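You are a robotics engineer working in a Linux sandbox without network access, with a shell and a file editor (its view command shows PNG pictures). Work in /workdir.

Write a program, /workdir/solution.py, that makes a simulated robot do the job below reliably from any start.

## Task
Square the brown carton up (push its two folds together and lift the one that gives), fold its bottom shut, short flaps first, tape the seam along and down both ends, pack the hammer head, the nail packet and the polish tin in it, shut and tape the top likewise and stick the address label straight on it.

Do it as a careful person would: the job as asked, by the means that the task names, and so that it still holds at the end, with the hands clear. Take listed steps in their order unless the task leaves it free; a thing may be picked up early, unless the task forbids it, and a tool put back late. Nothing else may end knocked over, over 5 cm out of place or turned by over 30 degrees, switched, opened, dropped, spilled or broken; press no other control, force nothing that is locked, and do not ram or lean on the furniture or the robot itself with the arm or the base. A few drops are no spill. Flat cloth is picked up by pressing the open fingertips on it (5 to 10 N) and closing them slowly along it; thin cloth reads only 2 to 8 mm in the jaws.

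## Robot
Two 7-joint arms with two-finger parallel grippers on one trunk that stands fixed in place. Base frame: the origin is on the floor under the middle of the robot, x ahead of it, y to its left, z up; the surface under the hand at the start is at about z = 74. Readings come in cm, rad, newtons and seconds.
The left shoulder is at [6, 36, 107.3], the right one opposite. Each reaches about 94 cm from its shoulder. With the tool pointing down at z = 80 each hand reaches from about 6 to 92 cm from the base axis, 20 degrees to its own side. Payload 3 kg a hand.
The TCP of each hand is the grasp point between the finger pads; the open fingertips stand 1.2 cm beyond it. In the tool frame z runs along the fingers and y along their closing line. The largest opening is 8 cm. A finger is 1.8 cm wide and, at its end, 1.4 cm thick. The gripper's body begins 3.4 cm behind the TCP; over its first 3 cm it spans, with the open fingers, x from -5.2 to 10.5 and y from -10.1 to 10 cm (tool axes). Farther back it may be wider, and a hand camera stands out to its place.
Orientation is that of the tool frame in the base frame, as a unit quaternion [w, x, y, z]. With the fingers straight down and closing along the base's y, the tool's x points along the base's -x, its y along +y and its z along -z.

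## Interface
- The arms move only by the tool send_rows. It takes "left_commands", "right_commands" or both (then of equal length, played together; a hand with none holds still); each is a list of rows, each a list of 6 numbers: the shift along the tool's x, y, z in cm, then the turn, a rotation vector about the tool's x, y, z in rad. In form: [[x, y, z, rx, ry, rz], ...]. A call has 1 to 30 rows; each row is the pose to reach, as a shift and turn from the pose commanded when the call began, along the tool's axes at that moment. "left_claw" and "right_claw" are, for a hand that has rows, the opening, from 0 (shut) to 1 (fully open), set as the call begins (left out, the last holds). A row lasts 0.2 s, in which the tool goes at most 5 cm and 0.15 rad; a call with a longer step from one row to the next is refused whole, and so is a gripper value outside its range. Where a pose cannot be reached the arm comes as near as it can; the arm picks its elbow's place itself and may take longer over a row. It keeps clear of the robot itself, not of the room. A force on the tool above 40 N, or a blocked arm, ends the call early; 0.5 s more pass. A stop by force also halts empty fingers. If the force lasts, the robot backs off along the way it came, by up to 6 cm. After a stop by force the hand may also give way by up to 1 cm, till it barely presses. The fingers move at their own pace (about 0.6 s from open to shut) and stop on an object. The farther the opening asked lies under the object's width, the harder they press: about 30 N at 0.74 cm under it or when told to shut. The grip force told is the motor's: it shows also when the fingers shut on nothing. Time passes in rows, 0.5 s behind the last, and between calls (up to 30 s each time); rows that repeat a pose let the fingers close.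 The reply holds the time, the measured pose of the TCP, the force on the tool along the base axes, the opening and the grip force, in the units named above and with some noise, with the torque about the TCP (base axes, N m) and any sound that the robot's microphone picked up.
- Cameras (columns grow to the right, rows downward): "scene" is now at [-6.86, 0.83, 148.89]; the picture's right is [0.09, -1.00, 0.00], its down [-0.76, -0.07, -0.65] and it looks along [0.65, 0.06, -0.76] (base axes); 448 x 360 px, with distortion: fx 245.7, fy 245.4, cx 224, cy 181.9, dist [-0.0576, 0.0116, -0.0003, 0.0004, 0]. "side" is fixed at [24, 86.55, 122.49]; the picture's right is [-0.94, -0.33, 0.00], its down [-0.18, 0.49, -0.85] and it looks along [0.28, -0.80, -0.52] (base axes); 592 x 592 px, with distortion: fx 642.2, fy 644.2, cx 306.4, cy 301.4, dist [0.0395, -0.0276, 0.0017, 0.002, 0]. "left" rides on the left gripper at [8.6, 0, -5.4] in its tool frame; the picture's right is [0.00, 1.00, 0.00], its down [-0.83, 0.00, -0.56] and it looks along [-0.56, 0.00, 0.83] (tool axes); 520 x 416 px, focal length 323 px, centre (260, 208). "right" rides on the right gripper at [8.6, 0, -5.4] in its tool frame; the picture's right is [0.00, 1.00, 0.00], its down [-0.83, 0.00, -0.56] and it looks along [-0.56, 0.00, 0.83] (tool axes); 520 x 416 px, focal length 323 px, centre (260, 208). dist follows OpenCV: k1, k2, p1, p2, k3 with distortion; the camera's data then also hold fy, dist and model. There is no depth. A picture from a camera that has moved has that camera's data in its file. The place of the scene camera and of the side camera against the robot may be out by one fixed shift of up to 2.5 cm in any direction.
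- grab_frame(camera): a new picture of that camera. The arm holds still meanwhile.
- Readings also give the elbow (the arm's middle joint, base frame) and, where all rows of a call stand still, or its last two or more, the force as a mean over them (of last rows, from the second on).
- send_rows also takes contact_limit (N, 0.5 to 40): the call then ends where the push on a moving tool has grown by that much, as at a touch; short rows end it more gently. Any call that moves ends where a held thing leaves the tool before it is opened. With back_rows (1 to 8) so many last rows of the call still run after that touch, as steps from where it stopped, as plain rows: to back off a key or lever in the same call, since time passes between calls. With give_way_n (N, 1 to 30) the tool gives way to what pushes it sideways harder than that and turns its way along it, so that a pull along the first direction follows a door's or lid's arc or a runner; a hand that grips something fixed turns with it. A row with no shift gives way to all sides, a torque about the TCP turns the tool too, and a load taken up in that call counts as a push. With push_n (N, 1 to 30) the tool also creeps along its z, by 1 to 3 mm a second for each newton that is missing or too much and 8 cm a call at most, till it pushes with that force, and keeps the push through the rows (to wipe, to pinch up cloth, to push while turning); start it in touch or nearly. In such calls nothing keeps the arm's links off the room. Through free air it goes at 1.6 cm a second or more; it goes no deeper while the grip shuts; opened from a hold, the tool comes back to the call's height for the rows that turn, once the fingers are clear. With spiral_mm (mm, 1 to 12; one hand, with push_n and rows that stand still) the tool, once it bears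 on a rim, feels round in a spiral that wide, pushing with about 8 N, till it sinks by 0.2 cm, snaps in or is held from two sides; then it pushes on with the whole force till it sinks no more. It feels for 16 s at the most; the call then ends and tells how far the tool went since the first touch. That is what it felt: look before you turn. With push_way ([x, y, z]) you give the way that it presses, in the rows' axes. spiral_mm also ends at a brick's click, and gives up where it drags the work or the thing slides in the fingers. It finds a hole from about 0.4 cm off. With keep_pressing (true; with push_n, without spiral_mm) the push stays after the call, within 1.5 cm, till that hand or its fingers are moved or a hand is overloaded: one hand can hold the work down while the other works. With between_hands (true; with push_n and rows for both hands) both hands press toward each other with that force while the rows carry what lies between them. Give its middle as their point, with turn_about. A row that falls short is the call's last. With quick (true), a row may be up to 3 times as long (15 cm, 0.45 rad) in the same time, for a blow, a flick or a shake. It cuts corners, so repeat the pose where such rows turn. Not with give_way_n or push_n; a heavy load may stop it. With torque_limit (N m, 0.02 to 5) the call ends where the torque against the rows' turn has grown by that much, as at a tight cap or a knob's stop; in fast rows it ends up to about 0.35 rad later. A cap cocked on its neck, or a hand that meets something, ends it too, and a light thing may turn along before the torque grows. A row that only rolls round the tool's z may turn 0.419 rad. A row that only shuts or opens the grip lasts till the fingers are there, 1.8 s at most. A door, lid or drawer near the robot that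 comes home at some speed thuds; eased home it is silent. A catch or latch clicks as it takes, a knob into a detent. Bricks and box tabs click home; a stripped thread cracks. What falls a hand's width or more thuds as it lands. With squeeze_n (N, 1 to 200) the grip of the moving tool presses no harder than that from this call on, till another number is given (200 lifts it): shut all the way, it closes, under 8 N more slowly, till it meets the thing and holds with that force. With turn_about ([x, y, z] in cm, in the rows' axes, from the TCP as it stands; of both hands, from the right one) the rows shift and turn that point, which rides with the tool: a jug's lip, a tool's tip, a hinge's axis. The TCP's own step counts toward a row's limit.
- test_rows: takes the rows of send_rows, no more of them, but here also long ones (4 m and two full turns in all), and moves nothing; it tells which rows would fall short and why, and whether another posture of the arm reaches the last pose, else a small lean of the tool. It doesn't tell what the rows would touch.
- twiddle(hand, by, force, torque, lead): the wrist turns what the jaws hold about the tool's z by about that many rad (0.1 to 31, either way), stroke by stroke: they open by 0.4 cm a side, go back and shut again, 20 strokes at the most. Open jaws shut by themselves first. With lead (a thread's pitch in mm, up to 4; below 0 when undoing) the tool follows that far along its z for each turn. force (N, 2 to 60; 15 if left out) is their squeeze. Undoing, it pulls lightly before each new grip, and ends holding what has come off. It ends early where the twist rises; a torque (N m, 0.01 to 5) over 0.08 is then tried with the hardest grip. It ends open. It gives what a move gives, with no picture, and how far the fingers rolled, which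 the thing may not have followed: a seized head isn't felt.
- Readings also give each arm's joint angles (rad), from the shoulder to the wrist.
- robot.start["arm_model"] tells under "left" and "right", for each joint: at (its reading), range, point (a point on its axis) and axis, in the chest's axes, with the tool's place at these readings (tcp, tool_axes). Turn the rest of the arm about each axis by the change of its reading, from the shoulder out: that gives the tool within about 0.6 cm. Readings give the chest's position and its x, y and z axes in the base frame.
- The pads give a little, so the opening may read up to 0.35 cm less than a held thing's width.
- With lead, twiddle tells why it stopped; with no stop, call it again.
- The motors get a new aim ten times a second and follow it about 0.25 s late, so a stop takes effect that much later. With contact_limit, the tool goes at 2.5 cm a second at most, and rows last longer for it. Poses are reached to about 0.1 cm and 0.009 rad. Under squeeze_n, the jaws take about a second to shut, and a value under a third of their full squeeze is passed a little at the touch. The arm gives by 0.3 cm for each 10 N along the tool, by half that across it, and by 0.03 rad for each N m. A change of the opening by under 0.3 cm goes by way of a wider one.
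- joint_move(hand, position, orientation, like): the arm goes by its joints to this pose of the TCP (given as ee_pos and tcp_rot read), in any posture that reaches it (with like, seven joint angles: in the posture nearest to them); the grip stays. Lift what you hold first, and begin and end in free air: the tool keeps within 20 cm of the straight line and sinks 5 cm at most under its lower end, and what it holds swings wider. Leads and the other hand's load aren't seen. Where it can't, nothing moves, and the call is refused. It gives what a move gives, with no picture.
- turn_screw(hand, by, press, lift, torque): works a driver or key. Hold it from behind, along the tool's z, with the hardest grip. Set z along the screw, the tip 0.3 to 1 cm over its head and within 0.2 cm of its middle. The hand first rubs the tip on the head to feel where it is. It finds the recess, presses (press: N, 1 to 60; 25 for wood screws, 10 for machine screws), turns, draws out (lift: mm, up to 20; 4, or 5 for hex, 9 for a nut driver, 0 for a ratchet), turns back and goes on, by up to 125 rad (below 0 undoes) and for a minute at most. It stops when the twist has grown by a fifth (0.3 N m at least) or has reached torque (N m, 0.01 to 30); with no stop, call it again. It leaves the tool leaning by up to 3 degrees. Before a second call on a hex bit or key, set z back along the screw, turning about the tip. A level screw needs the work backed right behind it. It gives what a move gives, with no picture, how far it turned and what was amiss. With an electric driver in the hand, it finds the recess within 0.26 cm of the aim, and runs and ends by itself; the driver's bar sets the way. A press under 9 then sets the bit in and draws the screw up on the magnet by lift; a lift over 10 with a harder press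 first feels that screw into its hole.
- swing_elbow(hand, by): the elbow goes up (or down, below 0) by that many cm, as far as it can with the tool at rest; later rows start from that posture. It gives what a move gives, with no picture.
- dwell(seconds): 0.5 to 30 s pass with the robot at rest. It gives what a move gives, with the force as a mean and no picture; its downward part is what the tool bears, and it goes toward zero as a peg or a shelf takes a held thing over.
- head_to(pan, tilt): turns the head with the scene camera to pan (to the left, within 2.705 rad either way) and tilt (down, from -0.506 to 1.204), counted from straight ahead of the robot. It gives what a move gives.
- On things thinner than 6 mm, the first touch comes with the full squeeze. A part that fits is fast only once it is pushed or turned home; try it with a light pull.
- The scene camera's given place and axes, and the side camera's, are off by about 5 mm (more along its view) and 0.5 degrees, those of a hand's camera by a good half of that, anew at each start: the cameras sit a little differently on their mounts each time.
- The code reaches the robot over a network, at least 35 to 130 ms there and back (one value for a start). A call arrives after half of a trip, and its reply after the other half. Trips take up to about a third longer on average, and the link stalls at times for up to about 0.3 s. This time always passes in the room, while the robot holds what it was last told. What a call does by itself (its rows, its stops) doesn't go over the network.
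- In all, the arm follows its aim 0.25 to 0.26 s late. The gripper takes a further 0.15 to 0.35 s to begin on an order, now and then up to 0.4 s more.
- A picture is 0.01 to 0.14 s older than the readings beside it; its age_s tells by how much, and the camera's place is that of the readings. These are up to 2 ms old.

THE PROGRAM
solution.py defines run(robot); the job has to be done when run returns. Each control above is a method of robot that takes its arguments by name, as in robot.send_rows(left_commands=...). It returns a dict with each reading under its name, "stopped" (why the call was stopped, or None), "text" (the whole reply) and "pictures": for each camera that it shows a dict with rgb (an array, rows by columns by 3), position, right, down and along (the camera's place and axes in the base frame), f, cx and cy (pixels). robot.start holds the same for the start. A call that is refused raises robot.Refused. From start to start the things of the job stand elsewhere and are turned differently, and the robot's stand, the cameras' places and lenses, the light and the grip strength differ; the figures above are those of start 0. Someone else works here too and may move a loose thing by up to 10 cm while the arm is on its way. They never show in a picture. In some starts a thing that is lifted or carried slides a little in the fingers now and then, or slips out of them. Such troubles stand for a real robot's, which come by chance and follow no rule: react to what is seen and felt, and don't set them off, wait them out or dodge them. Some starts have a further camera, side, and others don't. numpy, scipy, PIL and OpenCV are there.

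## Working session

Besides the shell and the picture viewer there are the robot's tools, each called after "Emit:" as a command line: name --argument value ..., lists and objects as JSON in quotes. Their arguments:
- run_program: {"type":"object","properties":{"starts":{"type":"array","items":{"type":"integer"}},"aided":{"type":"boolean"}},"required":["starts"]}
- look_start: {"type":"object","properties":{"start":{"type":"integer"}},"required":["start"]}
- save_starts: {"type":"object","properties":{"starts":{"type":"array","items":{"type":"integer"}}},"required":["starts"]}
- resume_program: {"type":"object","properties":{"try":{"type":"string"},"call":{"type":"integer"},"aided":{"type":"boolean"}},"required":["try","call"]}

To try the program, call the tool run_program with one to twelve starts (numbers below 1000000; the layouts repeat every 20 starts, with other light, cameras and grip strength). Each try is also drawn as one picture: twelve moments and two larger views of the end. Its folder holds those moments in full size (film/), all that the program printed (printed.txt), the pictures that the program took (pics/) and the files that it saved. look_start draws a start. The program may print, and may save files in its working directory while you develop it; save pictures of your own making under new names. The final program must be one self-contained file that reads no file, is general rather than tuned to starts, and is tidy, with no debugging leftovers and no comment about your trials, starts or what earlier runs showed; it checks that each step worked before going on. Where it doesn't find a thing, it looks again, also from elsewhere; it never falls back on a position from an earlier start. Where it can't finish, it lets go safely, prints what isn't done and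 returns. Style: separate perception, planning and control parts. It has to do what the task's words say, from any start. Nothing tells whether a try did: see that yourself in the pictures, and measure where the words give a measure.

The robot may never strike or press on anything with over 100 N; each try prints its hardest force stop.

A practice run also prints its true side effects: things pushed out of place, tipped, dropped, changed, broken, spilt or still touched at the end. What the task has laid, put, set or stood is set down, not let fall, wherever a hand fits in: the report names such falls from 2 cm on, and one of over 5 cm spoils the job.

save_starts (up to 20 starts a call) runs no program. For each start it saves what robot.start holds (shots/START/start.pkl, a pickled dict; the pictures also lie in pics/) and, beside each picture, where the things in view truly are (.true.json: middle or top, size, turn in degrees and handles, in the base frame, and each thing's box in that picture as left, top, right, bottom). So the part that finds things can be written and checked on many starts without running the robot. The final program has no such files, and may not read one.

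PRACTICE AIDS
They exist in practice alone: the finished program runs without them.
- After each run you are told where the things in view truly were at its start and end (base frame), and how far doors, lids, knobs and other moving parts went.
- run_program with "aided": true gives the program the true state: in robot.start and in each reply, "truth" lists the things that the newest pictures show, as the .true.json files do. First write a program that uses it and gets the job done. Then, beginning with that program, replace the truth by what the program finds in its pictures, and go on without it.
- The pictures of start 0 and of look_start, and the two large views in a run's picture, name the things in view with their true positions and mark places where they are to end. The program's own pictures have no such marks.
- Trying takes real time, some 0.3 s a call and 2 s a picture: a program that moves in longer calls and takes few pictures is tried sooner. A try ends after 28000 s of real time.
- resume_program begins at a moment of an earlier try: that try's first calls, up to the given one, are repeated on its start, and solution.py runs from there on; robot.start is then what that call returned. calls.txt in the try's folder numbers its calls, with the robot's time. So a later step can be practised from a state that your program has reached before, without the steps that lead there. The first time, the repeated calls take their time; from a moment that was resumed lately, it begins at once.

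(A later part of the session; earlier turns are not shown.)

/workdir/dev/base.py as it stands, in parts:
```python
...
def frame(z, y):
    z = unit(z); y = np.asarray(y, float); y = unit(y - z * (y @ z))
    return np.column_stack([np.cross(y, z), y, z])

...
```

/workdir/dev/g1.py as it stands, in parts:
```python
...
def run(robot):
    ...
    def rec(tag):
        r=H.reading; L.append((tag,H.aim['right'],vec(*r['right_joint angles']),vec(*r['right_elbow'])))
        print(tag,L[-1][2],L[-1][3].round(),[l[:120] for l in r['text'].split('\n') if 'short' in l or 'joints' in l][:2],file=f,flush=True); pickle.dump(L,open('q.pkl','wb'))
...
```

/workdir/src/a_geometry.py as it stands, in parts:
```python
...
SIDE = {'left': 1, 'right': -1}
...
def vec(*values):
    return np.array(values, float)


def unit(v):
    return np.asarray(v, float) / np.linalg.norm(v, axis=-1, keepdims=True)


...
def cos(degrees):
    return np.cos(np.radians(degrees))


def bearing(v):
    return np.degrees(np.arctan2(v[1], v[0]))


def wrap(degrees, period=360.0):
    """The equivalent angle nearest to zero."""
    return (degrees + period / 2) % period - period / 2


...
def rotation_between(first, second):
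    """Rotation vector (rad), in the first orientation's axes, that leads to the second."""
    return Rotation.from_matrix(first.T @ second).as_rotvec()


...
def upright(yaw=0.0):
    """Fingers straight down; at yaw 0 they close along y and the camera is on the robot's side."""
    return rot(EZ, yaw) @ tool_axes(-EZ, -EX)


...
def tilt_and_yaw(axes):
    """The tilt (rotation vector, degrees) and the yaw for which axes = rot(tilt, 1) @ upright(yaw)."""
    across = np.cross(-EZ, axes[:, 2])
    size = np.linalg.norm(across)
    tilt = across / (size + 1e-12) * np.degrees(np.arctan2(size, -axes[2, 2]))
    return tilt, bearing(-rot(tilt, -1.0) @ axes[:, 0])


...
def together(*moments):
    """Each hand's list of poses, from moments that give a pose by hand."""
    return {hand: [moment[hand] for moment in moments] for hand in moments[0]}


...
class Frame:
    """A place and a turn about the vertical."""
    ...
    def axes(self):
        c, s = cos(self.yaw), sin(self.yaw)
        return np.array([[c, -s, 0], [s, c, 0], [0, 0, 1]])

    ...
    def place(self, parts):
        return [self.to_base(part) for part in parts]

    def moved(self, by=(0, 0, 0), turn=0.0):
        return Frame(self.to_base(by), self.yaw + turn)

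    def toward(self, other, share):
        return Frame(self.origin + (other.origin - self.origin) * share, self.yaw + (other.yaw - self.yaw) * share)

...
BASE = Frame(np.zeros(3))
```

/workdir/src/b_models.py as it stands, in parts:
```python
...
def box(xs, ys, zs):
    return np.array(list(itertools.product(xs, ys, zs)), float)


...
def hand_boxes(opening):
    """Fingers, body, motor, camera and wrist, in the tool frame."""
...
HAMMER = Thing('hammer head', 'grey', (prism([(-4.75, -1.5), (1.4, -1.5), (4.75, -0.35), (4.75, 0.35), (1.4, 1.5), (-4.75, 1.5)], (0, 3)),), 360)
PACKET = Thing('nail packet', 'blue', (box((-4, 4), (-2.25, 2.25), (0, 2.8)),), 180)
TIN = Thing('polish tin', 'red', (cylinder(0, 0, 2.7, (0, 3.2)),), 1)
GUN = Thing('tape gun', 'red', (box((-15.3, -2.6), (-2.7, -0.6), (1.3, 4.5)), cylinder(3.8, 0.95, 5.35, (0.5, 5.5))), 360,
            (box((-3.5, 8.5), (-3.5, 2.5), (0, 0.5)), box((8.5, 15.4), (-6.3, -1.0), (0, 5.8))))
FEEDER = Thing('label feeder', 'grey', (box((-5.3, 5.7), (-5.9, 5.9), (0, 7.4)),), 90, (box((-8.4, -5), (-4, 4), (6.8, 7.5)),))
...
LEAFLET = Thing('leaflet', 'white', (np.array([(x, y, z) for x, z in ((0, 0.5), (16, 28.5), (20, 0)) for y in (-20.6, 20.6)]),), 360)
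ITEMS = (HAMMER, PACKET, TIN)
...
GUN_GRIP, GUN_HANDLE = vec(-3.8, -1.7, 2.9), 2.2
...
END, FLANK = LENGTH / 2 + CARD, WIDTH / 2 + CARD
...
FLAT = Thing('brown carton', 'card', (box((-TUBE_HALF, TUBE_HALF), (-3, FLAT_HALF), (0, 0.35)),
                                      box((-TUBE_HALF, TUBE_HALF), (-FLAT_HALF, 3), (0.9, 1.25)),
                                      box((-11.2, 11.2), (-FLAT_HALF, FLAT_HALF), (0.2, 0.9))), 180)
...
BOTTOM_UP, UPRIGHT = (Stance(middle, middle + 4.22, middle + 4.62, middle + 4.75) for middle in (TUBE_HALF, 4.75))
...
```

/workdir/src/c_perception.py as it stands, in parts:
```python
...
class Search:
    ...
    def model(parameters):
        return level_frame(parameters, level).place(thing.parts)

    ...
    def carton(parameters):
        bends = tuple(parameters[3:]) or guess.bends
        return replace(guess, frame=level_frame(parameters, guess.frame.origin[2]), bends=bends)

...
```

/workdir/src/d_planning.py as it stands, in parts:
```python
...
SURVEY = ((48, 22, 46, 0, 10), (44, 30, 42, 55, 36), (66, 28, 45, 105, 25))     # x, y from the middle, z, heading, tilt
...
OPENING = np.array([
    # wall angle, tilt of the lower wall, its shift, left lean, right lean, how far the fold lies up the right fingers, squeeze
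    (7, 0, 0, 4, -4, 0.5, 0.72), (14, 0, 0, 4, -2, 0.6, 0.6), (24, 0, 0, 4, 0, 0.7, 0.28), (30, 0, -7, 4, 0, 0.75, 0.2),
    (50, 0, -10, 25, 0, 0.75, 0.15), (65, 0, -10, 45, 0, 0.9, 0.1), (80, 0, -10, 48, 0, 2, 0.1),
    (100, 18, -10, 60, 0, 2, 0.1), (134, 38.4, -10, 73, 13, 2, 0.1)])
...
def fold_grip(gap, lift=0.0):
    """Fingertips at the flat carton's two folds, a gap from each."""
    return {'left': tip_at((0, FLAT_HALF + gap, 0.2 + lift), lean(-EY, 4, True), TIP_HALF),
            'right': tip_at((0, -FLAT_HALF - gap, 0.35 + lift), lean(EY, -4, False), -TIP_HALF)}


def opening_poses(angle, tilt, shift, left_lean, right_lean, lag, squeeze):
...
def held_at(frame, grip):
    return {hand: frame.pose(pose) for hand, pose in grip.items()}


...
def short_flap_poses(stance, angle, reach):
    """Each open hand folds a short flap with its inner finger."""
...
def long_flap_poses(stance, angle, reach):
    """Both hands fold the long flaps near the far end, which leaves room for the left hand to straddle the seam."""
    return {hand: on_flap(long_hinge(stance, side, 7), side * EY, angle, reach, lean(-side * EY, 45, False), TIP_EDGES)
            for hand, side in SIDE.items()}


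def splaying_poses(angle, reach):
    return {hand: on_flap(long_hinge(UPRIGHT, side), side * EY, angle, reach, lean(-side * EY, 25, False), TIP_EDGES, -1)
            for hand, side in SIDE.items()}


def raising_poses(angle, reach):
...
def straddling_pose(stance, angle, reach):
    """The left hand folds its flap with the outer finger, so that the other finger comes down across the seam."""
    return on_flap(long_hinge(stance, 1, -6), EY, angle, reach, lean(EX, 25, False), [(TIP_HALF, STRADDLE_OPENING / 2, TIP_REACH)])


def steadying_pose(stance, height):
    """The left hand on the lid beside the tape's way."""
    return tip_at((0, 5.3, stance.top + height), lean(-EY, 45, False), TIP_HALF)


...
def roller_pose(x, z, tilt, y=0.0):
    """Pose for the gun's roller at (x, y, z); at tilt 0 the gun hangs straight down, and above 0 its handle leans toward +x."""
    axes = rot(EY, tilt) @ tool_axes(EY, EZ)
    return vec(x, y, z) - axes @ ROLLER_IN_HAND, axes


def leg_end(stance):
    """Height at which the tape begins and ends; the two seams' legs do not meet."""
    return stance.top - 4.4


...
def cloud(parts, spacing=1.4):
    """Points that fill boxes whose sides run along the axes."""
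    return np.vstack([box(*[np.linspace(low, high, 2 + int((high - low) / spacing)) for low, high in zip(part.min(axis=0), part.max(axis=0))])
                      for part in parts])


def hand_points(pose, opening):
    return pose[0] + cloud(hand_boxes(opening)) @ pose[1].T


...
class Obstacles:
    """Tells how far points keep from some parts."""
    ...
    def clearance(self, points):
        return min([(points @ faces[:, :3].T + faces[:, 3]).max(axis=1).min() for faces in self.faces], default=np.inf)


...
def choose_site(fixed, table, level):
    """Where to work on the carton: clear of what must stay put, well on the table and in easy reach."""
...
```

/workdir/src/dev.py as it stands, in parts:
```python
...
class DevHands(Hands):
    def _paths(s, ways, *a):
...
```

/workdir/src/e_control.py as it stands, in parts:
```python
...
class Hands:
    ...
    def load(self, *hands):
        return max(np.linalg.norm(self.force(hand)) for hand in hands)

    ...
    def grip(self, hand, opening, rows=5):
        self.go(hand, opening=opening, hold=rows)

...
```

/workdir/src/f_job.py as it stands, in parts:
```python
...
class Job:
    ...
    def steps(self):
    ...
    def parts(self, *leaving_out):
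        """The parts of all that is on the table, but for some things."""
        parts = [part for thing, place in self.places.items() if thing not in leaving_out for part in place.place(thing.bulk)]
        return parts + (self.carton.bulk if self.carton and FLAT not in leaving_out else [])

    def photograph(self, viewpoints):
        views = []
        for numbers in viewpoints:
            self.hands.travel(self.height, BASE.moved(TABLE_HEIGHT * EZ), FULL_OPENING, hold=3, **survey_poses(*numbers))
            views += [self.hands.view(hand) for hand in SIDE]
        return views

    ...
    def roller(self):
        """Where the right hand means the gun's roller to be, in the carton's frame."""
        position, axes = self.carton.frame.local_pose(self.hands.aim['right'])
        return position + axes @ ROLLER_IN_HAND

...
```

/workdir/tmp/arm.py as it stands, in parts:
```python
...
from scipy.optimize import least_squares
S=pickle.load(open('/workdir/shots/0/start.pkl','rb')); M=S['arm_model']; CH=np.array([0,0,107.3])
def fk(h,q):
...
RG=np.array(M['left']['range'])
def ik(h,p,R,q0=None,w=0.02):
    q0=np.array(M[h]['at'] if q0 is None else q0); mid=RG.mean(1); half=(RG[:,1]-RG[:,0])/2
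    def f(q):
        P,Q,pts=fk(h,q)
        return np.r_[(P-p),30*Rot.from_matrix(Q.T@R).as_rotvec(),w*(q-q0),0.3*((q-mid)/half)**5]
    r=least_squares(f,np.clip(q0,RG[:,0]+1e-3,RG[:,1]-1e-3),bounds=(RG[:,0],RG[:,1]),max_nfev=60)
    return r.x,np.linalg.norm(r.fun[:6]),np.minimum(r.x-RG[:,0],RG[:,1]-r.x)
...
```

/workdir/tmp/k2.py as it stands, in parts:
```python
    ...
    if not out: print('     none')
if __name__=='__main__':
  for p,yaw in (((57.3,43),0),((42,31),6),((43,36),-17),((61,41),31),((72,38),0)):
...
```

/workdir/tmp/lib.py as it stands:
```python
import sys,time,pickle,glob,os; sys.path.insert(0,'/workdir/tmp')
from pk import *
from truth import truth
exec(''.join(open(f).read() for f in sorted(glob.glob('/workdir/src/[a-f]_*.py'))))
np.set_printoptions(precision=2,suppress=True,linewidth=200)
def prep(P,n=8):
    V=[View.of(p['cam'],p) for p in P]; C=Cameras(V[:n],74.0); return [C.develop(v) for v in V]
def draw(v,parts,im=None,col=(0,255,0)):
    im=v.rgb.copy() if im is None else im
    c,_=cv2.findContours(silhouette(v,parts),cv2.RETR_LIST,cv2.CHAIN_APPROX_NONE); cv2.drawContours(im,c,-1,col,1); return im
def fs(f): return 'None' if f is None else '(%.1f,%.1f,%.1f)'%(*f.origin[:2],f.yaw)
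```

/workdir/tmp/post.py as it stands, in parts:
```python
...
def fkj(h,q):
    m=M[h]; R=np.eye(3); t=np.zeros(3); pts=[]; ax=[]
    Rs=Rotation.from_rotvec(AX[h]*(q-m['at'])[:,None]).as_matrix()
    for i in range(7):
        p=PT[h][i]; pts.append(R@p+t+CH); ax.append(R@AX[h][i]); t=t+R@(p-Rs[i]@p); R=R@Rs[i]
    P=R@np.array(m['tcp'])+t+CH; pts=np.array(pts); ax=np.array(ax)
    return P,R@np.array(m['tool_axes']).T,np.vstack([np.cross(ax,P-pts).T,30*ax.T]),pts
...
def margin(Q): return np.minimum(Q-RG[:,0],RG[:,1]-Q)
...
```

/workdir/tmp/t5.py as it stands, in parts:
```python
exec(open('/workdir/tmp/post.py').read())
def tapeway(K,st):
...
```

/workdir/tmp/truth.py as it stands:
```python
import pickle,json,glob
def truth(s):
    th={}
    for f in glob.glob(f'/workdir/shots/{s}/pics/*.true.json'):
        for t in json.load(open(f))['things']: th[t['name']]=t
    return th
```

```bash
cd /workdir && cat > tmp/dry.py <<'E'
"""kinematic dry run of the Job with ideal perception: joint margins and clearances per step"""
exec(open('/workdir/tmp/post.py').read())
LAY=pickle.load(open('/workdir/tmp/layouts.pkl','rb')); S0=pickle.load(open('/workdir/shots/0/start.pkl','rb'))
TH={t.name:t for t in (HAMMER,PACKET,TIN,GUN,FEEDER,LEAFLET,FLAT)}
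def check(c,complaint): pass
def segdist(a,b,c,d):
    t=np.linspace(0,1,7)[:,None]; A=a+(b-a)*t; B=c+(d-c)*t; return np.linalg.norm(A[:,None]-B[None],axis=2).min()
class Bot: start=S0; Refused=ValueError
class DryHands(Hands):
    def __init__(s,robot):
        super().__init__(robot); s.q={h:vec(*S0[h+'_joint angles']) for h in SIDE}; s.w={h:8. for h in SIDE}; s.rec={}; s.tag=''; s.rows=0; s.clear=True; s.trace=[]
    def note(s,key,v,extra=''):
        r=s.rec.setdefault(s.tag,{})
        if v<r.get(key,(99,))[0]: r[key]=(v,extra,s.where())
    def where(s):
        f=sys._getframe()
        while f and not isinstance(f.f_locals.get('self'),Job): f=f.f_back
        if f.f_code.co_name in ('sweep','roll'): f=f.f_back
        return '%s:%d'%(f.f_code.co_name,f.f_lineno-f.f_code.co_firstlineno)
    def pose(s,h): return s.aim[h] if hasattr(s,'aim') else super().pose(h)
    def force(s,h): return s.job.carton.frame.axes@vec(5.2,0,0) if s.job.held and s.job.carton and s.job.roller()[2]<s.job.carton.stance.top else np.zeros(3)
    def width(s,h): return s.w[h]
    def heard(s,x): return 'cut' if abs(s.aim['right'][1][2,0])>cos(42) else ''
    def wait(s,t): s.rows+=t*5
    def view(s,h): return None
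    def unwind(s,h):
        s.q[h]=ik(h,*s.aim[h],s.EASY_JOINTS)[0] if s.job.always or np.abs(s.q[h][[2,4]]).max()>1.2 else s.q[h]
    def move(s,frame=BASE,step=4.5,swing=0.14,hold=1,opening=None,limits=None,**ways):
        W={h:[frame.pose(p) for p in w] for h,w in ways.items()}
        s.rows+=len(next(iter(s._paths(W,step,swing,hold).values())))+3
        paths=s._paths(W,3.0,0.12,1)
        for h in ways:
            if opening is not None: s.w[h]=opening
        fixed=Obstacles([p for t,F in s.job.places.items() if t in (LEAFLET,FEEDER) or t is GUN and not s.job.gunning for p in F.place(t.bulk)])
        for k in range(len(next(iter(paths.values())))):
            for h in paths:
                s.aim[h]=paths[h][k]; q=globals()['step'](h,s.q[h],s.aim[h],2); m=margin(q); s.note(h[0].upper(),m.min(),'j%d%s'%(m.argmin()+1,'+' if q[m.argmin()]>RG[m.argmin()].mean() else '-'))
                if m.min()<-0.4: q=ik(h,*s.aim[h],s.EASY_JOINTS)[0]
                s.q[h]=q; s.trace.append((s.tag,h,q))
            if s.clear and k%2==0:
                B={h:[s.aim[h][0]+b@s.aim[h][1].T for b in hand_boxes(s.w[h])] for h in SIDE}
                if np.linalg.norm(s.aim['left'][0]-s.aim['right'][0])<38: s.note('hands',Obstacles(B['left']).clearance(hand_points(s.aim['right'],s.w['right'])))
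                for h in paths: s.note('fixed',fixed.clearance(hand_points(s.aim[h],s.w[h])),h[0])
                if s.job.held and s.job.gunning: s.note('gun',fixed.clearance(s.aim['right'][0]+(cloud(GUN.bulk)-GUN_GRIP)@upright()@s.aim['right'][1].T))
                L={h:fkj(h,s.q[h])[3] for h in SIDE}; ch={h:[L[h][1],L[h][3],L[h][5],L[h][6],s.aim[h][0]-8*s.aim[h][1][:,2]] for h in SIDE}
                s.note('arms',min(segdist(a,b,c,d) for a,b in zip(ch['left'],ch['left'][1:]) for c,d in zip(ch['right'],ch['right'][1:]))-12)
                for h in paths: s.note('links',min(fixed.clearance(np.linspace(ch[h][1],ch[h][2],5)),fixed.clearance(np.array(ch[h][2:4])),ch[h][2][2]-74,ch[h][3][2]-74)-6,h[0])
        return False
class DryJob(Job):
    always=True; gunning=False
    def view(s,h): return None
    def survey(self):
        self.photograph(SURVEY); P=LAY[self.k]; d=P['d']
        self.places={TH[n]:Frame(vec(*P[n][0],74),P[n][1]) for n in TH}; self.table=np.float32(box((33+d[0],100+d[0]),(-50+d[1],62+d[1]),(0,))[[0,1,3,2],None,:2])
        self.choose()
    def find_again(s,t,v): return s.places[t]
    def look_at_carton(self): self.look_out()
    def take(s,t,*a): s.gunning=t is GUN; super().take(t,*a)
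    def look_out(s): r=super().look_out(); s.gunning=False; return r
    def choose(s): s.site=choose_site(s.parts(FLAT,*ITEMS),s.table,74.)
def measure_tape(*a): return 1,(4,4)
def find_thing(*a): return Frame(np.zeros(3))
def dry(k,J=DryJob,clear=True,first=0,last=99):
    j=J(Bot); j.k=k; j.hands=DryHands(Bot); j.hands.job=j; j.hands.clear=clear
    for i,(n,st) in enumerate(j.steps()):
        if i>last or 0<i<first: continue
        j.hands.tag='s%d'%i
        try: st()
        except Exception as e: print('  EXC',n,repr(e)); break
    return j
LIMITS=dict(L=0.12,R=0.12,hands=1.0,fixed=1.0,gun=1.0,arms=0.5,links=0.5)
def report(j):
    print(j.k,LAY[j.k]['d'].round(),'site',fs(j.site),'t=%ds'%(j.hands.rows/5))
    for t,r in j.hands.rec.items():
        o=['%s %.2f %s %s'%(k,*v) for k,v in r.items() if v[0]<LIMITS[k]]
        if o: print('   ',t,' | '.join(o))
if __name__=='__main__':
    for k in map(int,sys.argv[1:]): report(dry(k))
E
time python tmp/dry.py 0 19 10
```

```text
0 [0. 0.] site (45.0,11.0,0.0) t=773s
    s3 fixed 0.81 r turn_over:13
    s6 L 0.11 j4+ tape_seam:4 | R -0.60 j5+ tape_near_end:3
    s7 R -0.06 j5+ turn_over:8 | links 0.27 l look_out:2
    s12 L -0.14 j2- look_out:2
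    s13 L 0.00 j6- shut_long_flaps:22 | R -0.43 j5+ put_back:2 | links -1.54 l raise_long_flaps:2
    s14 L 0.07 j3+ look_out:2 | hands 0.10  look_out:2 | fixed -0.10 l label:7 | links -1.11 l label:6
  EXC lay the flat carton in a free place TypeError('cannot unpack non-iterable NoneType object')
19 [-10. -10.] site (36.0,3.0,0.0) t=8s
10 [15. -5.] site (60.0,8.0,0.0) t=769s
    s6 R -0.18 j5+ tape_near_end:3
    s7 R -0.45 j6- look_out:2
    s12 L -0.41 j7+ fold_short_flaps:8 | R -0.52 j4- fold_short_flaps:5
    s13 R -0.14 j5+ tape_near_end:3 | links -1.25 l raise_long_flaps:2
    s14 hands 0.10  look_out:2 | fixed -0.10 l label:7 | links -1.11 l label:6
real	1m16.673s
user	1m47.696s
sys	0m3.554s
```

```bash
cd /workdir && python - <<'E'
import pickle,numpy as np
S=pickle.load(open('runs/043_start0/states.pkl','rb')); print(np.array(S[3]['state']['table']).reshape(-1,2).T)
s=pickle.load(open('shots/3/start.pkl','rb')); print(s.keys()); print(s['arm_model']['left']); print(s['chest position'],s['chest axes'])
E
cat > tmp/armb.py <<'E'
class Arm:
    """Foretells an arm's joints, which follow the tool with the least turning. Arrays may hold many cases at once."""

    EASY = vec(0.0, -0.3, 0.0, 2.3, 0.0, 1.05, -0.7)
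    LEVER = 30.0            # cm that a radian of the tool's turn counts for

    def __init__(self, model, chest):
        self.rest, self.range = vec(*model['at']), np.array(model['range'])
        self.points, self.axes = np.array(model['point']) + chest, unit(model['axis'])
        self.tool = vec(*model['tcp']) + chest, np.array(model['tool_axes']).T

    def _chain(self, joints):
        turn, shift, points, axes = np.tile(np.eye(3), (len(joints), 1, 1)), np.zeros((len(joints), 3)), [], []
        for point, axis, angles in zip(self.points, self.axes, (joints - self.rest).T):
            points.append(turn @ point + shift)
            axes.append(turn @ axis)
            turn = turn @ Rotation.from_rotvec(angles[:, None] * axis).as_matrix()
            shift = points[-1] - turn @ point
        position, axes = turn @ self.tool[0] + shift, np.stack(axes, axis=2)
        levers = np.cross(axes, position[:, :, None] - np.stack(points, axis=2), axis=1)
        return position, turn @ self.tool[1], np.concatenate([levers, self.LEVER * axes], axis=1)

    def _step(self, joints, pose):
        position, axes, jacobian = self._chain(joints)
        error = np.hstack([pose[0] - position, self.LEVER * Rotation.from_matrix(pose[1] @ axes.transpose(0, 2, 1)).as_rotvec()])
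        size = np.linalg.norm(error, axis=1)
        error *= 8 / np.maximum(size, 8)[:, None]
        pull = np.linalg.solve(jacobian @ jacobian.transpose(0, 2, 1) + 4 * np.eye(6), error[:, :, None])
        return joints + (jacobian.transpose(0, 2, 1) @ pull)[:, :, 0], size

    def reach(self, joints, pose):
        for _ in range(30):
            joints, miss = self._step(joints, pose)
            if np.percentile(miss, 50) < 0.3 and _ > 1: break
        return joints, miss
E
echo
```

```text
[[114.5 103.5  93.   91.5  58.5  53.   41.   37.   33.5  33.5  81.   84.5
   86.   99.  114.  114.5]
 [-41.   65.   72.5  73.5  73.5  71.   65.5  63.5  61.5 -49.5 -67.5 -67.5
  -66.5 -57.  -46.  -45.5]]
dict_keys(['stopped', 'text', 'time_s', 'left_ee_pos', 'left_tcp_rot', 'left_ft_force', 'left_ft_torque', 'left_grip_width', 'left_grasp_force', 'left_joint angles', 'left_elbow', 'right_ee_pos', 'right_tcp_rot', 'right_ft_force', 'right_ft_torque', 'right_grip_width', 'right_grasp_force', 'right_joint angles', 'right_elbow', 'chest position', 'chest axes', 'head pan, tilt', 'pictures', 'arm_model'])
{'at': [0.05079, -0.06126, 0.03403, 2.28882, 0.00262, 0.9142, 0.0829], 'range': [[-2.86234, 2.86234], [-1.72788, 1.72788], [-2.86234, 2.86234], [0.10472, 3.03687], [-2.86234, 2.86234], [-0.57596, 3.12414], [-3.64774, 2.07694]], 'point': [[6.0, 36.0, 0.0], [6.0, 36.0, 0.0], [4.07, 36.1, 31.54], [12.27, 35.4, 32.05], [47.6, 32.44, 15.13], [47.6, 32.44, 15.13], [56.37, 31.71, 4.43]], 'axis': [[0.0, 0.0, -1.0], [0.0507, 0.9987, 0.0], [0.0612, -0.0031, -0.9981], [0.0845, 0.9964, 0.0021], [-0.7892, 0.0657, 0.6106], [0.0829, 0.9966, 0.0], [0.0001, 0.0, 1.0]], 'slides': [False, False, False, False, False, False, False], 'tcp': [56.36, 31.71, -5.57], 'tool_axes': [[-1.0, 0.0001, 0.0001], [0.0001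, 1.0, 0.0], [-0.0001, 0.0, -1.0]]}
[0.0, 0.01, 107.3] [[1.0, 0.0, 0.0], [0.0, 1.0, 0.0], [0.0, 0.0, 1.0]]
```

```bash
cd /workdir && cat > tmp/armb.py <<'E'
def between(first, second, step, swing):
    """Poses from one pose to another, no farther apart than a step (cm) and a swing (rad)."""
    turn = rotation_between(first[1], second[1])
    count = int(max(np.linalg.norm(second[0] - first[0]) / step, np.linalg.norm(turn) / swing)) + 1
    return [(first[0] + (second[0] - first[0]) * t, first[1] @ Rotation.from_rotvec(turn * t).as_matrix()) for t in np.linspace(0, 1, count + 1)[1:]]


class Arm:
    """Foretells an arm's joints, which follow the tool with the least turning, for many cases at once."""

    EASY = vec(0.0, -0.3, 0.0, 2.3, 0.0, 1.05, -0.7)
    LEVER = 30.0            # cm that a radian of the tool's turn counts for

    def __init__(self, model, chest):
        self.rest, self.range = vec(*model['at']), np.array(model['range'])
        self.points, self.axes = np.array(model['point']) + chest, unit(model['axis'])
        self.tool = vec(*model['tcp']) + chest, np.array(model['tool_axes']).T

    def _chain(self, joints):
        """The TCP, the tool's axes and the Jacobian."""
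        turn, shift, points, axes = np.tile(np.eye(3), (len(joints), 1, 1)), 0, [], []
        for point, axis, angles in zip(self.points, self.axes, (joints - self.rest).T):
            points.append(turn @ point + shift)
            axes.append(turn @ axis)
            turn = turn @ Rotation.from_rotvec(angles[:, None] * axis).as_matrix()
            shift = points[-1] - turn @ point
        position, axes = turn @ self.tool[0] + shift, np.stack(axes, axis=2)
        levers = np.cross(axes, position[:, :, None] - np.stack(points, axis=2), axis=1)
        return position, turn @ self.tool[1], np.concatenate([levers, self.LEVER * axes], axis=1)

    def _toward(self, joints, positions, axes, steps):
        for _ in range(steps):
            position, turn, jacobian = self._chain(joints)
            error = np.hstack([positions - position, self.LEVER * Rotation.from_matrix(axes @ turn.transpose(0, 2, 1)).as_rotvec()])
            miss = np.linalg.norm(error, axis=1)
            pull = np.linalg.solve(jacobian @ jacobian.transpose(0, 2, 1) + 4 * np.eye(6), error[:, :, None])
            joints = joints + (jacobian.transpose(0, 2, 1) @ pull)[:, :, 0] * 6 / np.maximum(miss, 6)[:, None]
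        return joints, miss

    def ease(self, frames, way, full=False):
        """For each frame, the least room (rad) that the joints keep on a way given in it; below 0 the way is out of reach."""
        origins, turns = np.array([frame.origin for frame in frames]), np.array([frame.axes for frame in frames])
        heading = np.radians(bearing((origins + turns @ way[0][0] - self.points[0]).T))
        joints = np.tile(self.EASY, (len(frames), 1))
        joints[:, 0], joints[:, 6] = -heading, heading - np.radians(tilt_and_yaw(way[0][1])[1] + np.array([frame.yaw for frame in frames]))
        poses = [way[0]] + [pose for pair in zip(way, way[1:]) for pose in between(*pair, 4.0, 0.15)]
        room = np.full((len(frames), 8), np.inf)
        for k, (position, axes) in enumerate(poses):
            joints, miss = self._toward(joints, origins + turns @ position, turns @ axes, 3 if k else 24)
            if not k:
                joints[:, 6] = self.EASY[6] + wrap(joints[:, 6] - self.EASY[6], 2 * np.pi)
            room = np.minimum(room, np.column_stack([np.minimum(joints - self.range[:, 0], self.range[:, 1] - joints), 1 - 3 * miss]))
        return room if full else room.min(axis=1)
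E
cat > tmp/t7.py <<'E'
exec(open('/workdir/tmp/lib.py').read()); exec(open('/workdir/tmp/armb.py').read())
from arm import M,CH
A={h:Arm(M[h],CH) for h in SIDE}
XS=range(32,69,4); YS=range(-8,25,4)
def tape(st,ft=10):
    top,low=st.top,leg_end(st); x=END+1.2
    return {'right':[roller_pose(*k) for k in [(x+3,top+3,ft,-12),(x+3,top+1,ft),(x,low,ft),(x,top-.6,ft),(x,top-.6,-5),(END,top+1,-5),(5,top+1,-5),(-3,top+1,-20),(-END,top+1,-35),(-x,top,-75),(-x,low,-75),(-x,low,-38),(-x-3,low,-38),(-x-3,top+3,-35),(-6,top+3,-35,-14)]]}
def show(runs,yaws):
    F=[Frame(vec(x,y,74),w) for y in YS for w in yaws for x in XS]
    R=np.hstack([A[h].ease(F,way,True) for run in runs for h,way in run.items()]); hs=[h for run in runs for h in run]
    m=R.min(1).reshape(len(YS),len(yaws),len(XS)); a=R.argmin(1).reshape(m.shape)
    print('    '+' | '.join(('yaw %d'%w).ljust(3*len(XS)-1) for w in yaws))
    for i,y in list(enumerate(YS))[::-1]:
        print('%3d '%y+' | '.join(' '.join('..' if m[i,j,k]>0.25 else (hs[a[i,j,k]//8][0].upper() if m[i,j,k]<0.08 else hs[a[i,j,k]//8][0])+'1234567x'[a[i,j,k]%8] for k in range(len(XS))) for j in range(len(yaws))))
def grips(grip,f0,f1,n=7,gap=0): return together(*[held_at(f0.toward(f1,s),grip(s,gap)) for s in np.linspace(0,1,n)])
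def flip(run): return {('left' if h=='right' else 'right'):w for h,w in run.items()}
if __name__=='__main__':
    print(list(XS)); Y=(-15,0,15,30)
    print('tape bottom'); show([tape(BOTTOM_UP)],Y); print('tape top'); show([tape(UPRIGHT)],Y)
    print('straddle+steady+long'); show([r for st in (BOTTOM_UP,UPRIGHT) for r in ({'left':[straddling_pose(st,-10,8),straddling_pose(st,90,3.8),steadying_pose(st,0)]},together(long_flap_poses(st,-40,9),long_flap_poses(st,93,4)))],Y)
    print('overturn'); show([grips(overturning_grip,BASE.moved((0,0,17)),BASE.moved((0,0,13)),13)],Y)
    print('splay+raise'); show([together(splaying_poses(10,9),splaying_poses(-90,4),splaying_poses(-155,4.2)),together(raising_poses(-105,10),raising_poses(-60,6),raising_poses(10,5))],Y)
    print('squaring'); show([together(fold_grip(1.5),*[opening_poses(*k) for k in OPENING])],(-20,0,20))
    print('standing, short'); show([grips(standing_grip,BASE.moved((0,0,7)),BASE.moved((0,0,12))),together(*[held_at(BASE.moved(turn=-90),short_flap_poses(BOTTOM_UP,*k)) for k in ((-25,5.5),(90,3),(165,3))])],(-20,0,20))
E
time python tmp/t7.py
```

```text
[32, 36, 40, 44, 48, 52, 56, 60, 64, 68]
tape bottom
    yaw -15                       | yaw 0                         | yaw 15                        | yaw 30                       
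 24 R5 R5 R5 R5 R5 R5 R5 R5 Rx Rx | R5 R5 R5 R5 r5 r5 Rx Rx Rx Rx | r5 r5 .. .. Rx Rx Rx Rx Rx Rx | r4 .. Rx Rx Rx Rx Rx Rx Rx Rx
 20 R5 R5 R5 R5 R5 R5 R5 R5 R4 Rx | R5 R5 R5 R5 r5 r5 .. Rx Rx Rx | r5 r4 .. .. .. Rx Rx Rx Rx Rx | r4 r4 r4 Rx Rx Rx Rx Rx Rx Rx
 16 R5 R5 R5 R5 R5 R5 R5 R5 r5 Rx | R5 R5 R5 R5 r5 .. .. Rx Rx Rx | R4 r4 r4 r4 .. Rx Rx Rx Rx Rx | R4 R4 r4 r4 Rx Rx Rx Rx Rx Rx
 12 R5 R5 R5 R5 R5 R5 R5 R5 r5 Rx | R5 R5 R5 R5 r5 .. .. .. Rx Rx | R4 R4 R4 r4 r4 r4 Rx Rx Rx Rx | R4 R4 R4 r4 Rx Rx Rx Rx Rx Rx
  8 R5 R5 R5 R5 R5 R5 R5 r5 r5 .. | R5 R5 R5 R4 r4 r4 .. .. Rx Rx | R4 R4 R4 R4 R4 r4 Rx Rx Rx Rx | R4 R4 R4 r4 Rx Rx Rx Rx Rx Rx
  4 R5 R5 R5 R5 R5 R5 R5 r5 r5 .. | R5 R5 R4 R4 R4 r4 r4 .. R4 Rx | R4 R4 R4 R4 R4 r4 r4 Rx Rx Rx | R4 R4 R4 R4 r4 Rx Rx Rx Rx Rx
  0 R5 R5 R5 R5 R5 R5 r5 r5 .. .. | Rx R5 R4 R4 R4 R4 r4 r4 .. Rx | Rx R4 R4 R4 R4 R4 r4 Rx Rx Rx | R4 R4 R4 R4 r4 Rx Rx Rx Rx Rx
 -4 R5 R5 Rx R5 R5 R4 r4 r4 .. .. | Rx Rx R4 R4 R4 R4 R4 r4 r4 Rx | Rx Rx R4 R4 R4 R4 r4 Rx Rx Rx | R4 R4 R4 R4 r4 Rx Rx Rx Rx Rx
 -8 R5 R5 Rx R4 R4 R4 R4 r4 r4 .. | Rx Rx Rx R4 R4 R4 R4 r4 r4 Rx | Rx Rx R4 R4 R4 R4 r4 Rx Rx Rx | R4 R4 R4 R4 r4 Rx Rx Rx Rx Rx
tape top
    yaw -15                       | yaw 0                         | yaw 15                        | yaw 30                       
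 24 R5 R5 R5 R5 R5 R5 R5 R5 Rx Rx | R5 R5 R5 R5 r5 r5 Rx Rx Rx Rx | r5 .. .. .. Rx Rx Rx Rx Rx Rx | .. .. Rx Rx Rx Rx Rx Rx Rx Rx
 20 R5 R5 R5 R5 R5 R5 R5 R5 Rx Rx | R5 R5 R5 R5 r5 .. .. Rx Rx Rx | r4 r4 .. .. .. Rx Rx Rx Rx Rx | r4 r4 .. Rx Rx Rx Rx Rx Rx Rx
 16 R5 R5 R5 R5 R5 R5 R5 R5 r5 Rx | R5 R5 R5 r5 r5 .. .. Rx Rx Rx | R4 r4 r4 .. .. Rx Rx Rx Rx Rx | r4 r4 r4 .. Rx Rx Rx Rx Rx Rx
 12 R5 R5 R5 R5 R5 R5 R5 R5 r5 Rx | R5 R5 R4 r4 r4 .. .. .. Rx Rx | R4 R4 r4 r4 .. .. Rx Rx Rx Rx | R4 R4 r4 r4 Rx Rx Rx Rx Rx Rx
  8 R5 R5 R5 R5 R5 R5 R5 r5 r5 .. | R4 R4 R4 R4 r4 r4 .. .. Rx Rx | R4 R4 R4 r4 r4 .. Rx Rx Rx Rx | R4 R4 r4 r4 Rx Rx Rx Rx Rx Rx
  4 R5 R5 R5 R5 R5 R5 R5 r5 .. .. | R4 R4 R4 R4 R4 r4 .. .. Rx Rx | R4 R4 R4 R4 r4 r4 .. Rx Rx Rx | R4 R4 R4 r4 r4 Rx Rx Rx Rx Rx
  0 R5 R5 R5 R5 R4 R4 r4 r5 .. .. | Rx R4 R4 R4 R4 r4 r4 .. Rx Rx | Rx R4 R4 R4 R4 r4 r4 Rx Rx Rx | R4 R4 R4 r4 r4 Rx Rx Rx Rx Rx
 -4 Rx Rx Rx R4 R4 R4 r4 r4 .. .. | Rx Rx R4 R4 R4 R4 r4 r4 .. Rx | Rx R4 R4 R4 R4 r4 r4 Rx Rx Rx | R4 R4 R4 r4 r4 Rx Rx Rx Rx Rx
 -8 Rx Rx Rx R4 R4 R4 R4 r4 .. .. | Rx Rx Rx R4 R4 R4 R4 r4 .. Rx | Rx Rx R4 R4 R4 r4 r4 Rx Rx Rx | R4 R4 R4 r4 r4 Rx Rx Rx Rx Rx
straddle+steady+long
    yaw -15                       | yaw 0                         | yaw 15                        | yaw 30                       
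 24 Lx L6 L6 L6 L6 Lx Lx Lx .. .. | Lx Lx Lx Lx Lx Lx Lx Lx Lx Rx | Lx L6 L6 L6 L6 L6 Lx L6 Rx Rx | L6 L6 L6 L6 L6 Lx L5 Rx Rx Rx
 20 Lx L4 L6 L6 L6 Lx Lx Lx .. .. | Lx L6 L6 Lx L6 Lx Lx Lx L6 .. | L6 L6 L6 L6 L6 L6 L5 L5 L6 Rx | L6 L6 L6 L6 Lx L6 L5 Rx Rx Rx
 16 L4 Lx Lx Lx Lx Lx Lx Lx .. .. | L6 L6 L6 L6 L6 Lx Lx L6 L6 .. | L6 L6 L6 L6 L6 Lx L5 L5 Lx Rx | L6 L6 L6 L6 L6 L5 L5 L5 Rx Rx
 12 L6 L6 L6 Lx Lx Lx Lx Lx .. .. | L6 L6 L6 L6 L6 Lx Lx L6 L6 .. | L6 L6 L6 L6 L6 L5 L5 L5 Lx L6 | L6 L6 L6 L6 Lx L5 L5 L5 Rx Rx
  8 L6 L6 L6 L6 Lx Lx Lx Lx .. .. | L6 L6 L6 L6 Lx Lx Lx L6 Lx .. | L6 L6 L6 L6 L5 L5 L5 L5 Lx L6 | L6 L6 L6 L6 L7 L5 L5 L5 Rx Rx
  4 L6 L6 L6 L6 Lx Lx L6 l2 .. .. | L6 L6 L6 Lx L5 L5 Lx Lx Lx .. | L6 L6 L6 L5 L5 L5 L5 L5 Lx Lx | L6 L6 Lx L7 L7 L5 L5 L5 Rx Rx
  0 L6 L6 L6 Lx Lx L6 L6 .. .. .. | L6 L6 Lx L5 L5 L5 Lx L6 .. .. | L6 L6 L7 L5 L5 L5 Lx L5 Lx Lx | L7 Lx Lx L7 L7 L7 Lx L7 Lx Rx
 -4 L6 Lx L5 L5 Lx Lx Lx .. .. .. | L6 L5 L5 L5 L5 L5 Lx L6 .. .. | Lx L7 L7 L5 L5 L5 Lx Lx L6 .. | L7 L7 L7 L7 L7 L7 L7 L7 Lx Rx
 -8 L5 L5 L5 L5 L6 L6 .. .. .. .. | L7 L5 L5 L5 Lx Lx Lx Lx .. .. | L7 L7 L7 L5 L5 L5 Lx Lx Lx .. | L7 L7 L7 L7 L7 L7 L7 Lx Lx Rx
overturn
    yaw -15                       | yaw 0                         | yaw 15                        | yaw 30                       
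 24 R4 R4 R6 R5 r5 r5 .. .. .. .. | R2 l4 .. .. .. .. .. .. .. l3 | L4 L4 L4 l4 .. .. .. .. .. .. | L4 L4 L4 L4 L4 l2 l2 l2 Rx Rx
 20 R4 R4 R2 r5 r5 .. .. .. .. .. | L4 l4 l4 .. .. .. .. .. .. l3 | L4 L4 L4 l4 l4 .. .. .. .. .. | L4 L4 L4 L4 L4 L2 L2 L2 Rx Rx
 16 R4 R2 R5 r5 r5 .. .. .. .. .. | L4 L4 l4 .. .. .. .. .. .. .. | L4 L4 L4 L4 l4 l2 .. .. .. .. | L4 L4 L4 L4 L2 L2 L2 L2 Rx Rx
 12 R4 R2 r5 r5 .. .. .. .. l1 .. | L4 L4 l4 .. .. .. .. .. .. .. | L4 L4 L4 L4 l2 l2 l2 .. .. .. | L4 L6 L6 L6 L2 L2 L2 L2 L2 Rx
  8 R4 R2 r5 .. .. .. .. .. .. .. | L4 L4 l4 .. .. .. .. .. .. .. | L4 L4 L4 L2 L2 L2 L2 l2 .. .. | L6 L6 L6 L6 L6 L6 L2 L2 L2 Rx
  4 R4 r4 r4 .. .. .. .. l1 .. .. | L4 L4 l4 l2 .. .. .. .. .. .. | L6 L4 L2 L2 L2 L2 L2 Lx .. .. | L6 L6 L6 L6 L6 L6 L6 L2 L2 Rx
  0 R2 R4 r4 r4 .. .. l1 .. .. .. | L4 L2 L2 l2 l2 .. .. .. .. .. | L6 L6 L6 L2 L2 L2 L2 L2 .. .. | L6 L6 L6 L6 L6 L6 L6 L6 L2 Rx
 -4 R5 R4 r4 r4 .. l1 L1 .. .. .. | L2 L2 L2 L2 l2 .. .. .. .. .. | L6 L6 L6 L6 L2 L2 L2 .. .. .. | L6 L6 L6 L6 L6 L6 L6 L7 .. Rx
 -8 R4 R4 R4 r4 l1 L1 .. .. .. .. | L2 L2 L2 L2 L2 .. .. .. .. .. | L6 L6 L6 L6 L2 L2 L2 .. .. .. | L6 L6 L6 L6 L6 L6 L6 L6 L2 Rx
splay+raise
    yaw -15                       | yaw 0                         | yaw 15                        | yaw 30                       
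 24 R2 R2 R1 .. .. .. .. .. .. .. | R1 L4 l4 .. .. .. .. .. .. .. | L4 L4 L4 l4 Lx .. .. .. .. .. | Lx L4 L4 L4 L4 l4 .. .. Rx Rx
 20 R2 R6 R6 lx .. .. .. .. .. .. | L4 L4 l4 .. .. .. .. .. .. .. | L4 L4 L4 l4 Lx .. .. .. .. .. | Lx L4 L4 L4 L4 l4 l7 .. Rx Rx
 16 R2 R6 R6 Lx .. .. .. .. .. .. | L4 L4 l4 lx .. .. .. .. .. .. | L4 L4 L4 l4 l4 .. .. .. .. .. | Lx L4 L4 L4 L4 L7 L7 l7 .. Rx
 12 Rx R6 .. .. .. .. .. .. .. .. | L4 L4 l4 .. .. .. .. .. .. .. | L4 L4 L4 l4 l4 .. .. .. .. .. | Lx Lx L4 L7 L7 L7 L7 L7 l7 Rx
  8 R6 R6 lx .. .. .. .. .. .. .. | L4 L4 l4 .. .. .. .. .. .. .. | L4 L4 L4 Lx l7 l7 .. .. .. .. | Lx Lx L6 L7 L7 L7 L7 L7 l7 Rx
  4 R6 Lx r4 .. .. .. .. .. .. .. | L4 L4 l4 .. .. .. .. .. .. .. | L4 L4 L7 L7 L7 l7 .. .. .. .. | L6 L6 L6 Lx L7 L7 L7 L7 L7 Rx
  0 R6 R4 r4 .. .. .. .. .. .. .. | L4 Lx l4 .. .. .. .. .. .. .. | L6 L7 L7 L7 L7 L7 .. .. .. .. | L6 Lx Lx L6 L6 L7 L7 L7 L7 Rx
 -4 R4 R4 r4 r4 .. .. .. .. .. .. | Lx L7 l7 l7 .. .. .. .. .. .. | L6 L7 L7 L7 L7 L7 l7 .. .. .. | L6 Lx L6 L6 L6 L6 L7 L7 L6 Rx
 -8 Rx R4 r4 r4 l1 .. .. .. .. .. | L7 L7 L7 l7 .. l1 .. .. .. .. | L6 L6 L7 L7 L7 L7 .. .. .. .. | L6 Lx L6 L6 L6 L6 L6 L6 L6 Rx
squaring
    yaw -20                       | yaw 0                         | yaw 20                       
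 24 l4 l4 .. .. .. .. .. .. .. .. | L4 l4 l4 .. .. .. .. .. .. .. | L6 L4 l4 .. .. .. .. .. l7 Rx
 20 l4 l4 .. .. .. .. .. .. .. .. | L4 l4 l4 .. .. .. .. .. .. .. | L6 L6 l4 .. .. .. .. l7 l7 l7
 16 l4 r4 .. .. .. .. .. .. .. .. | Lx l4 .. .. .. .. .. .. .. .. | L6 L6 Lx Lx .. .. l7 l7 l7 L7
 12 R4 r4 rx .. .. .. .. .. .. .. | Rx l4 .. .. .. .. .. .. .. .. | L6 L6 L6 Lx l6 l7 l7 L7 L7 L7
  8 R4 R4 Rx r4 .. .. .. .. .. .. | Rx Rx .. .. .. .. .. .. .. l7 | L6 L6 L6 L6 l6 L7 L7 L7 L7 L7
  4 R4 Rx R4 Rx .. .. .. .. .. .. | Lx Lx r4 .. .. .. l7 l7 l7 l7 | L6 L6 L6 L6 L7 L7 L7 L7 L7 L7
  0 Rx R4 Rx r4 r4 .. .. .. .. .. | Lx r4 r4 l7 l7 l7 l7 l7 l7 l7 | L6 L6 L6 L7 L7 L7 L7 L7 L7 L7
 -4 Rx R4 R4 R4 r4 .. .. .. .. .. | Rx R4 l7 l7 l7 L7 L7 L7 L7 L7 | L6 L6 L6 L7 L7 L7 L7 L7 L7 L7
 -8 Rx R4 R4 R4 r4 .. .. .. .. .. | Rx L7 L7 L7 L7 L7 L7 L7 L7 L7 | L6 L6 L6 L7 L7 L7 L7 L7 L7 L7
standing, short
    yaw -20                       | yaw 0                         | yaw 20                       
 24 R4 Rx R4 R6 R6 R6 R6 R6 Lx Lx | R4 R6 R6 R6 .. .. .. r7 r7 R7 | L7 L7 L7 L7 L7 L7 L7 Rx Rx Rx
 20 Rx R4 R4 R6 R6 R6 R6 R7 Lx Lx | R4 R6 R6 .. .. .. .. .. r7 R7 | L7 L7 L7 L7 L7 L7 L7 L7 Rx Rx
 16 R4 R4 R6 R6 R6 R6 R6 R7 r5 Lx | R4 R6 R6 .. .. .. .. .. r7 r7 | L7 L7 L7 L7 L7 L7 L7 L7 Rx Rx
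 12 R4 R4 R6 R6 R6 R6 R6 r5 r5 Lx | L7 L7 L7 .. .. .. .. .. .. r7 | L7 L7 L7 L7 L7 L7 L7 L7 Rx Rx
  8 R4 R4 R6 R6 R6 R6 R6 r5 .. Lx | L7 L7 L7 L7 L7 L6 .. .. .. r7 | L6 L7 L7 L7 L7 L7 L7 L7 L6 Rx
  4 R4 R6 R6 R6 R6 R6 r5 .. l7 Lx | L7 L7 L7 L7 L7 L7 L6 Lx Lx r7 | L6 L6 L6 L6 L6 L7 L7 L7 L6 Rx
  0 L7 R6 R6 R6 R6 r5 .. .. l7 Lx | L7 L7 L7 L7 L7 L7 L6 Lx Lx Lx | L6 L6 L6 L6 L6 L7 L7 L6 L6 Rx
 -4 L7 L7 R6 R6 R6 .. .. .. l7 Lx | Lx L7 L7 L7 L7 L7 L6 Lx Lx Lx | L6 L6 L6 L6 L6 L7 L6 L6 L6 Rx
 -8 L7 L7 L6 R6 r4 .. .. .. Lx Lx | L6 L7 Lx L7 L7 L6 L6 Lx Lx Lx | L6 L6 L6 L6 L6 L5 L5 L5 L5 Rx
real	0m4.765s
user	0m4.621s
sys	0m0.208s
```

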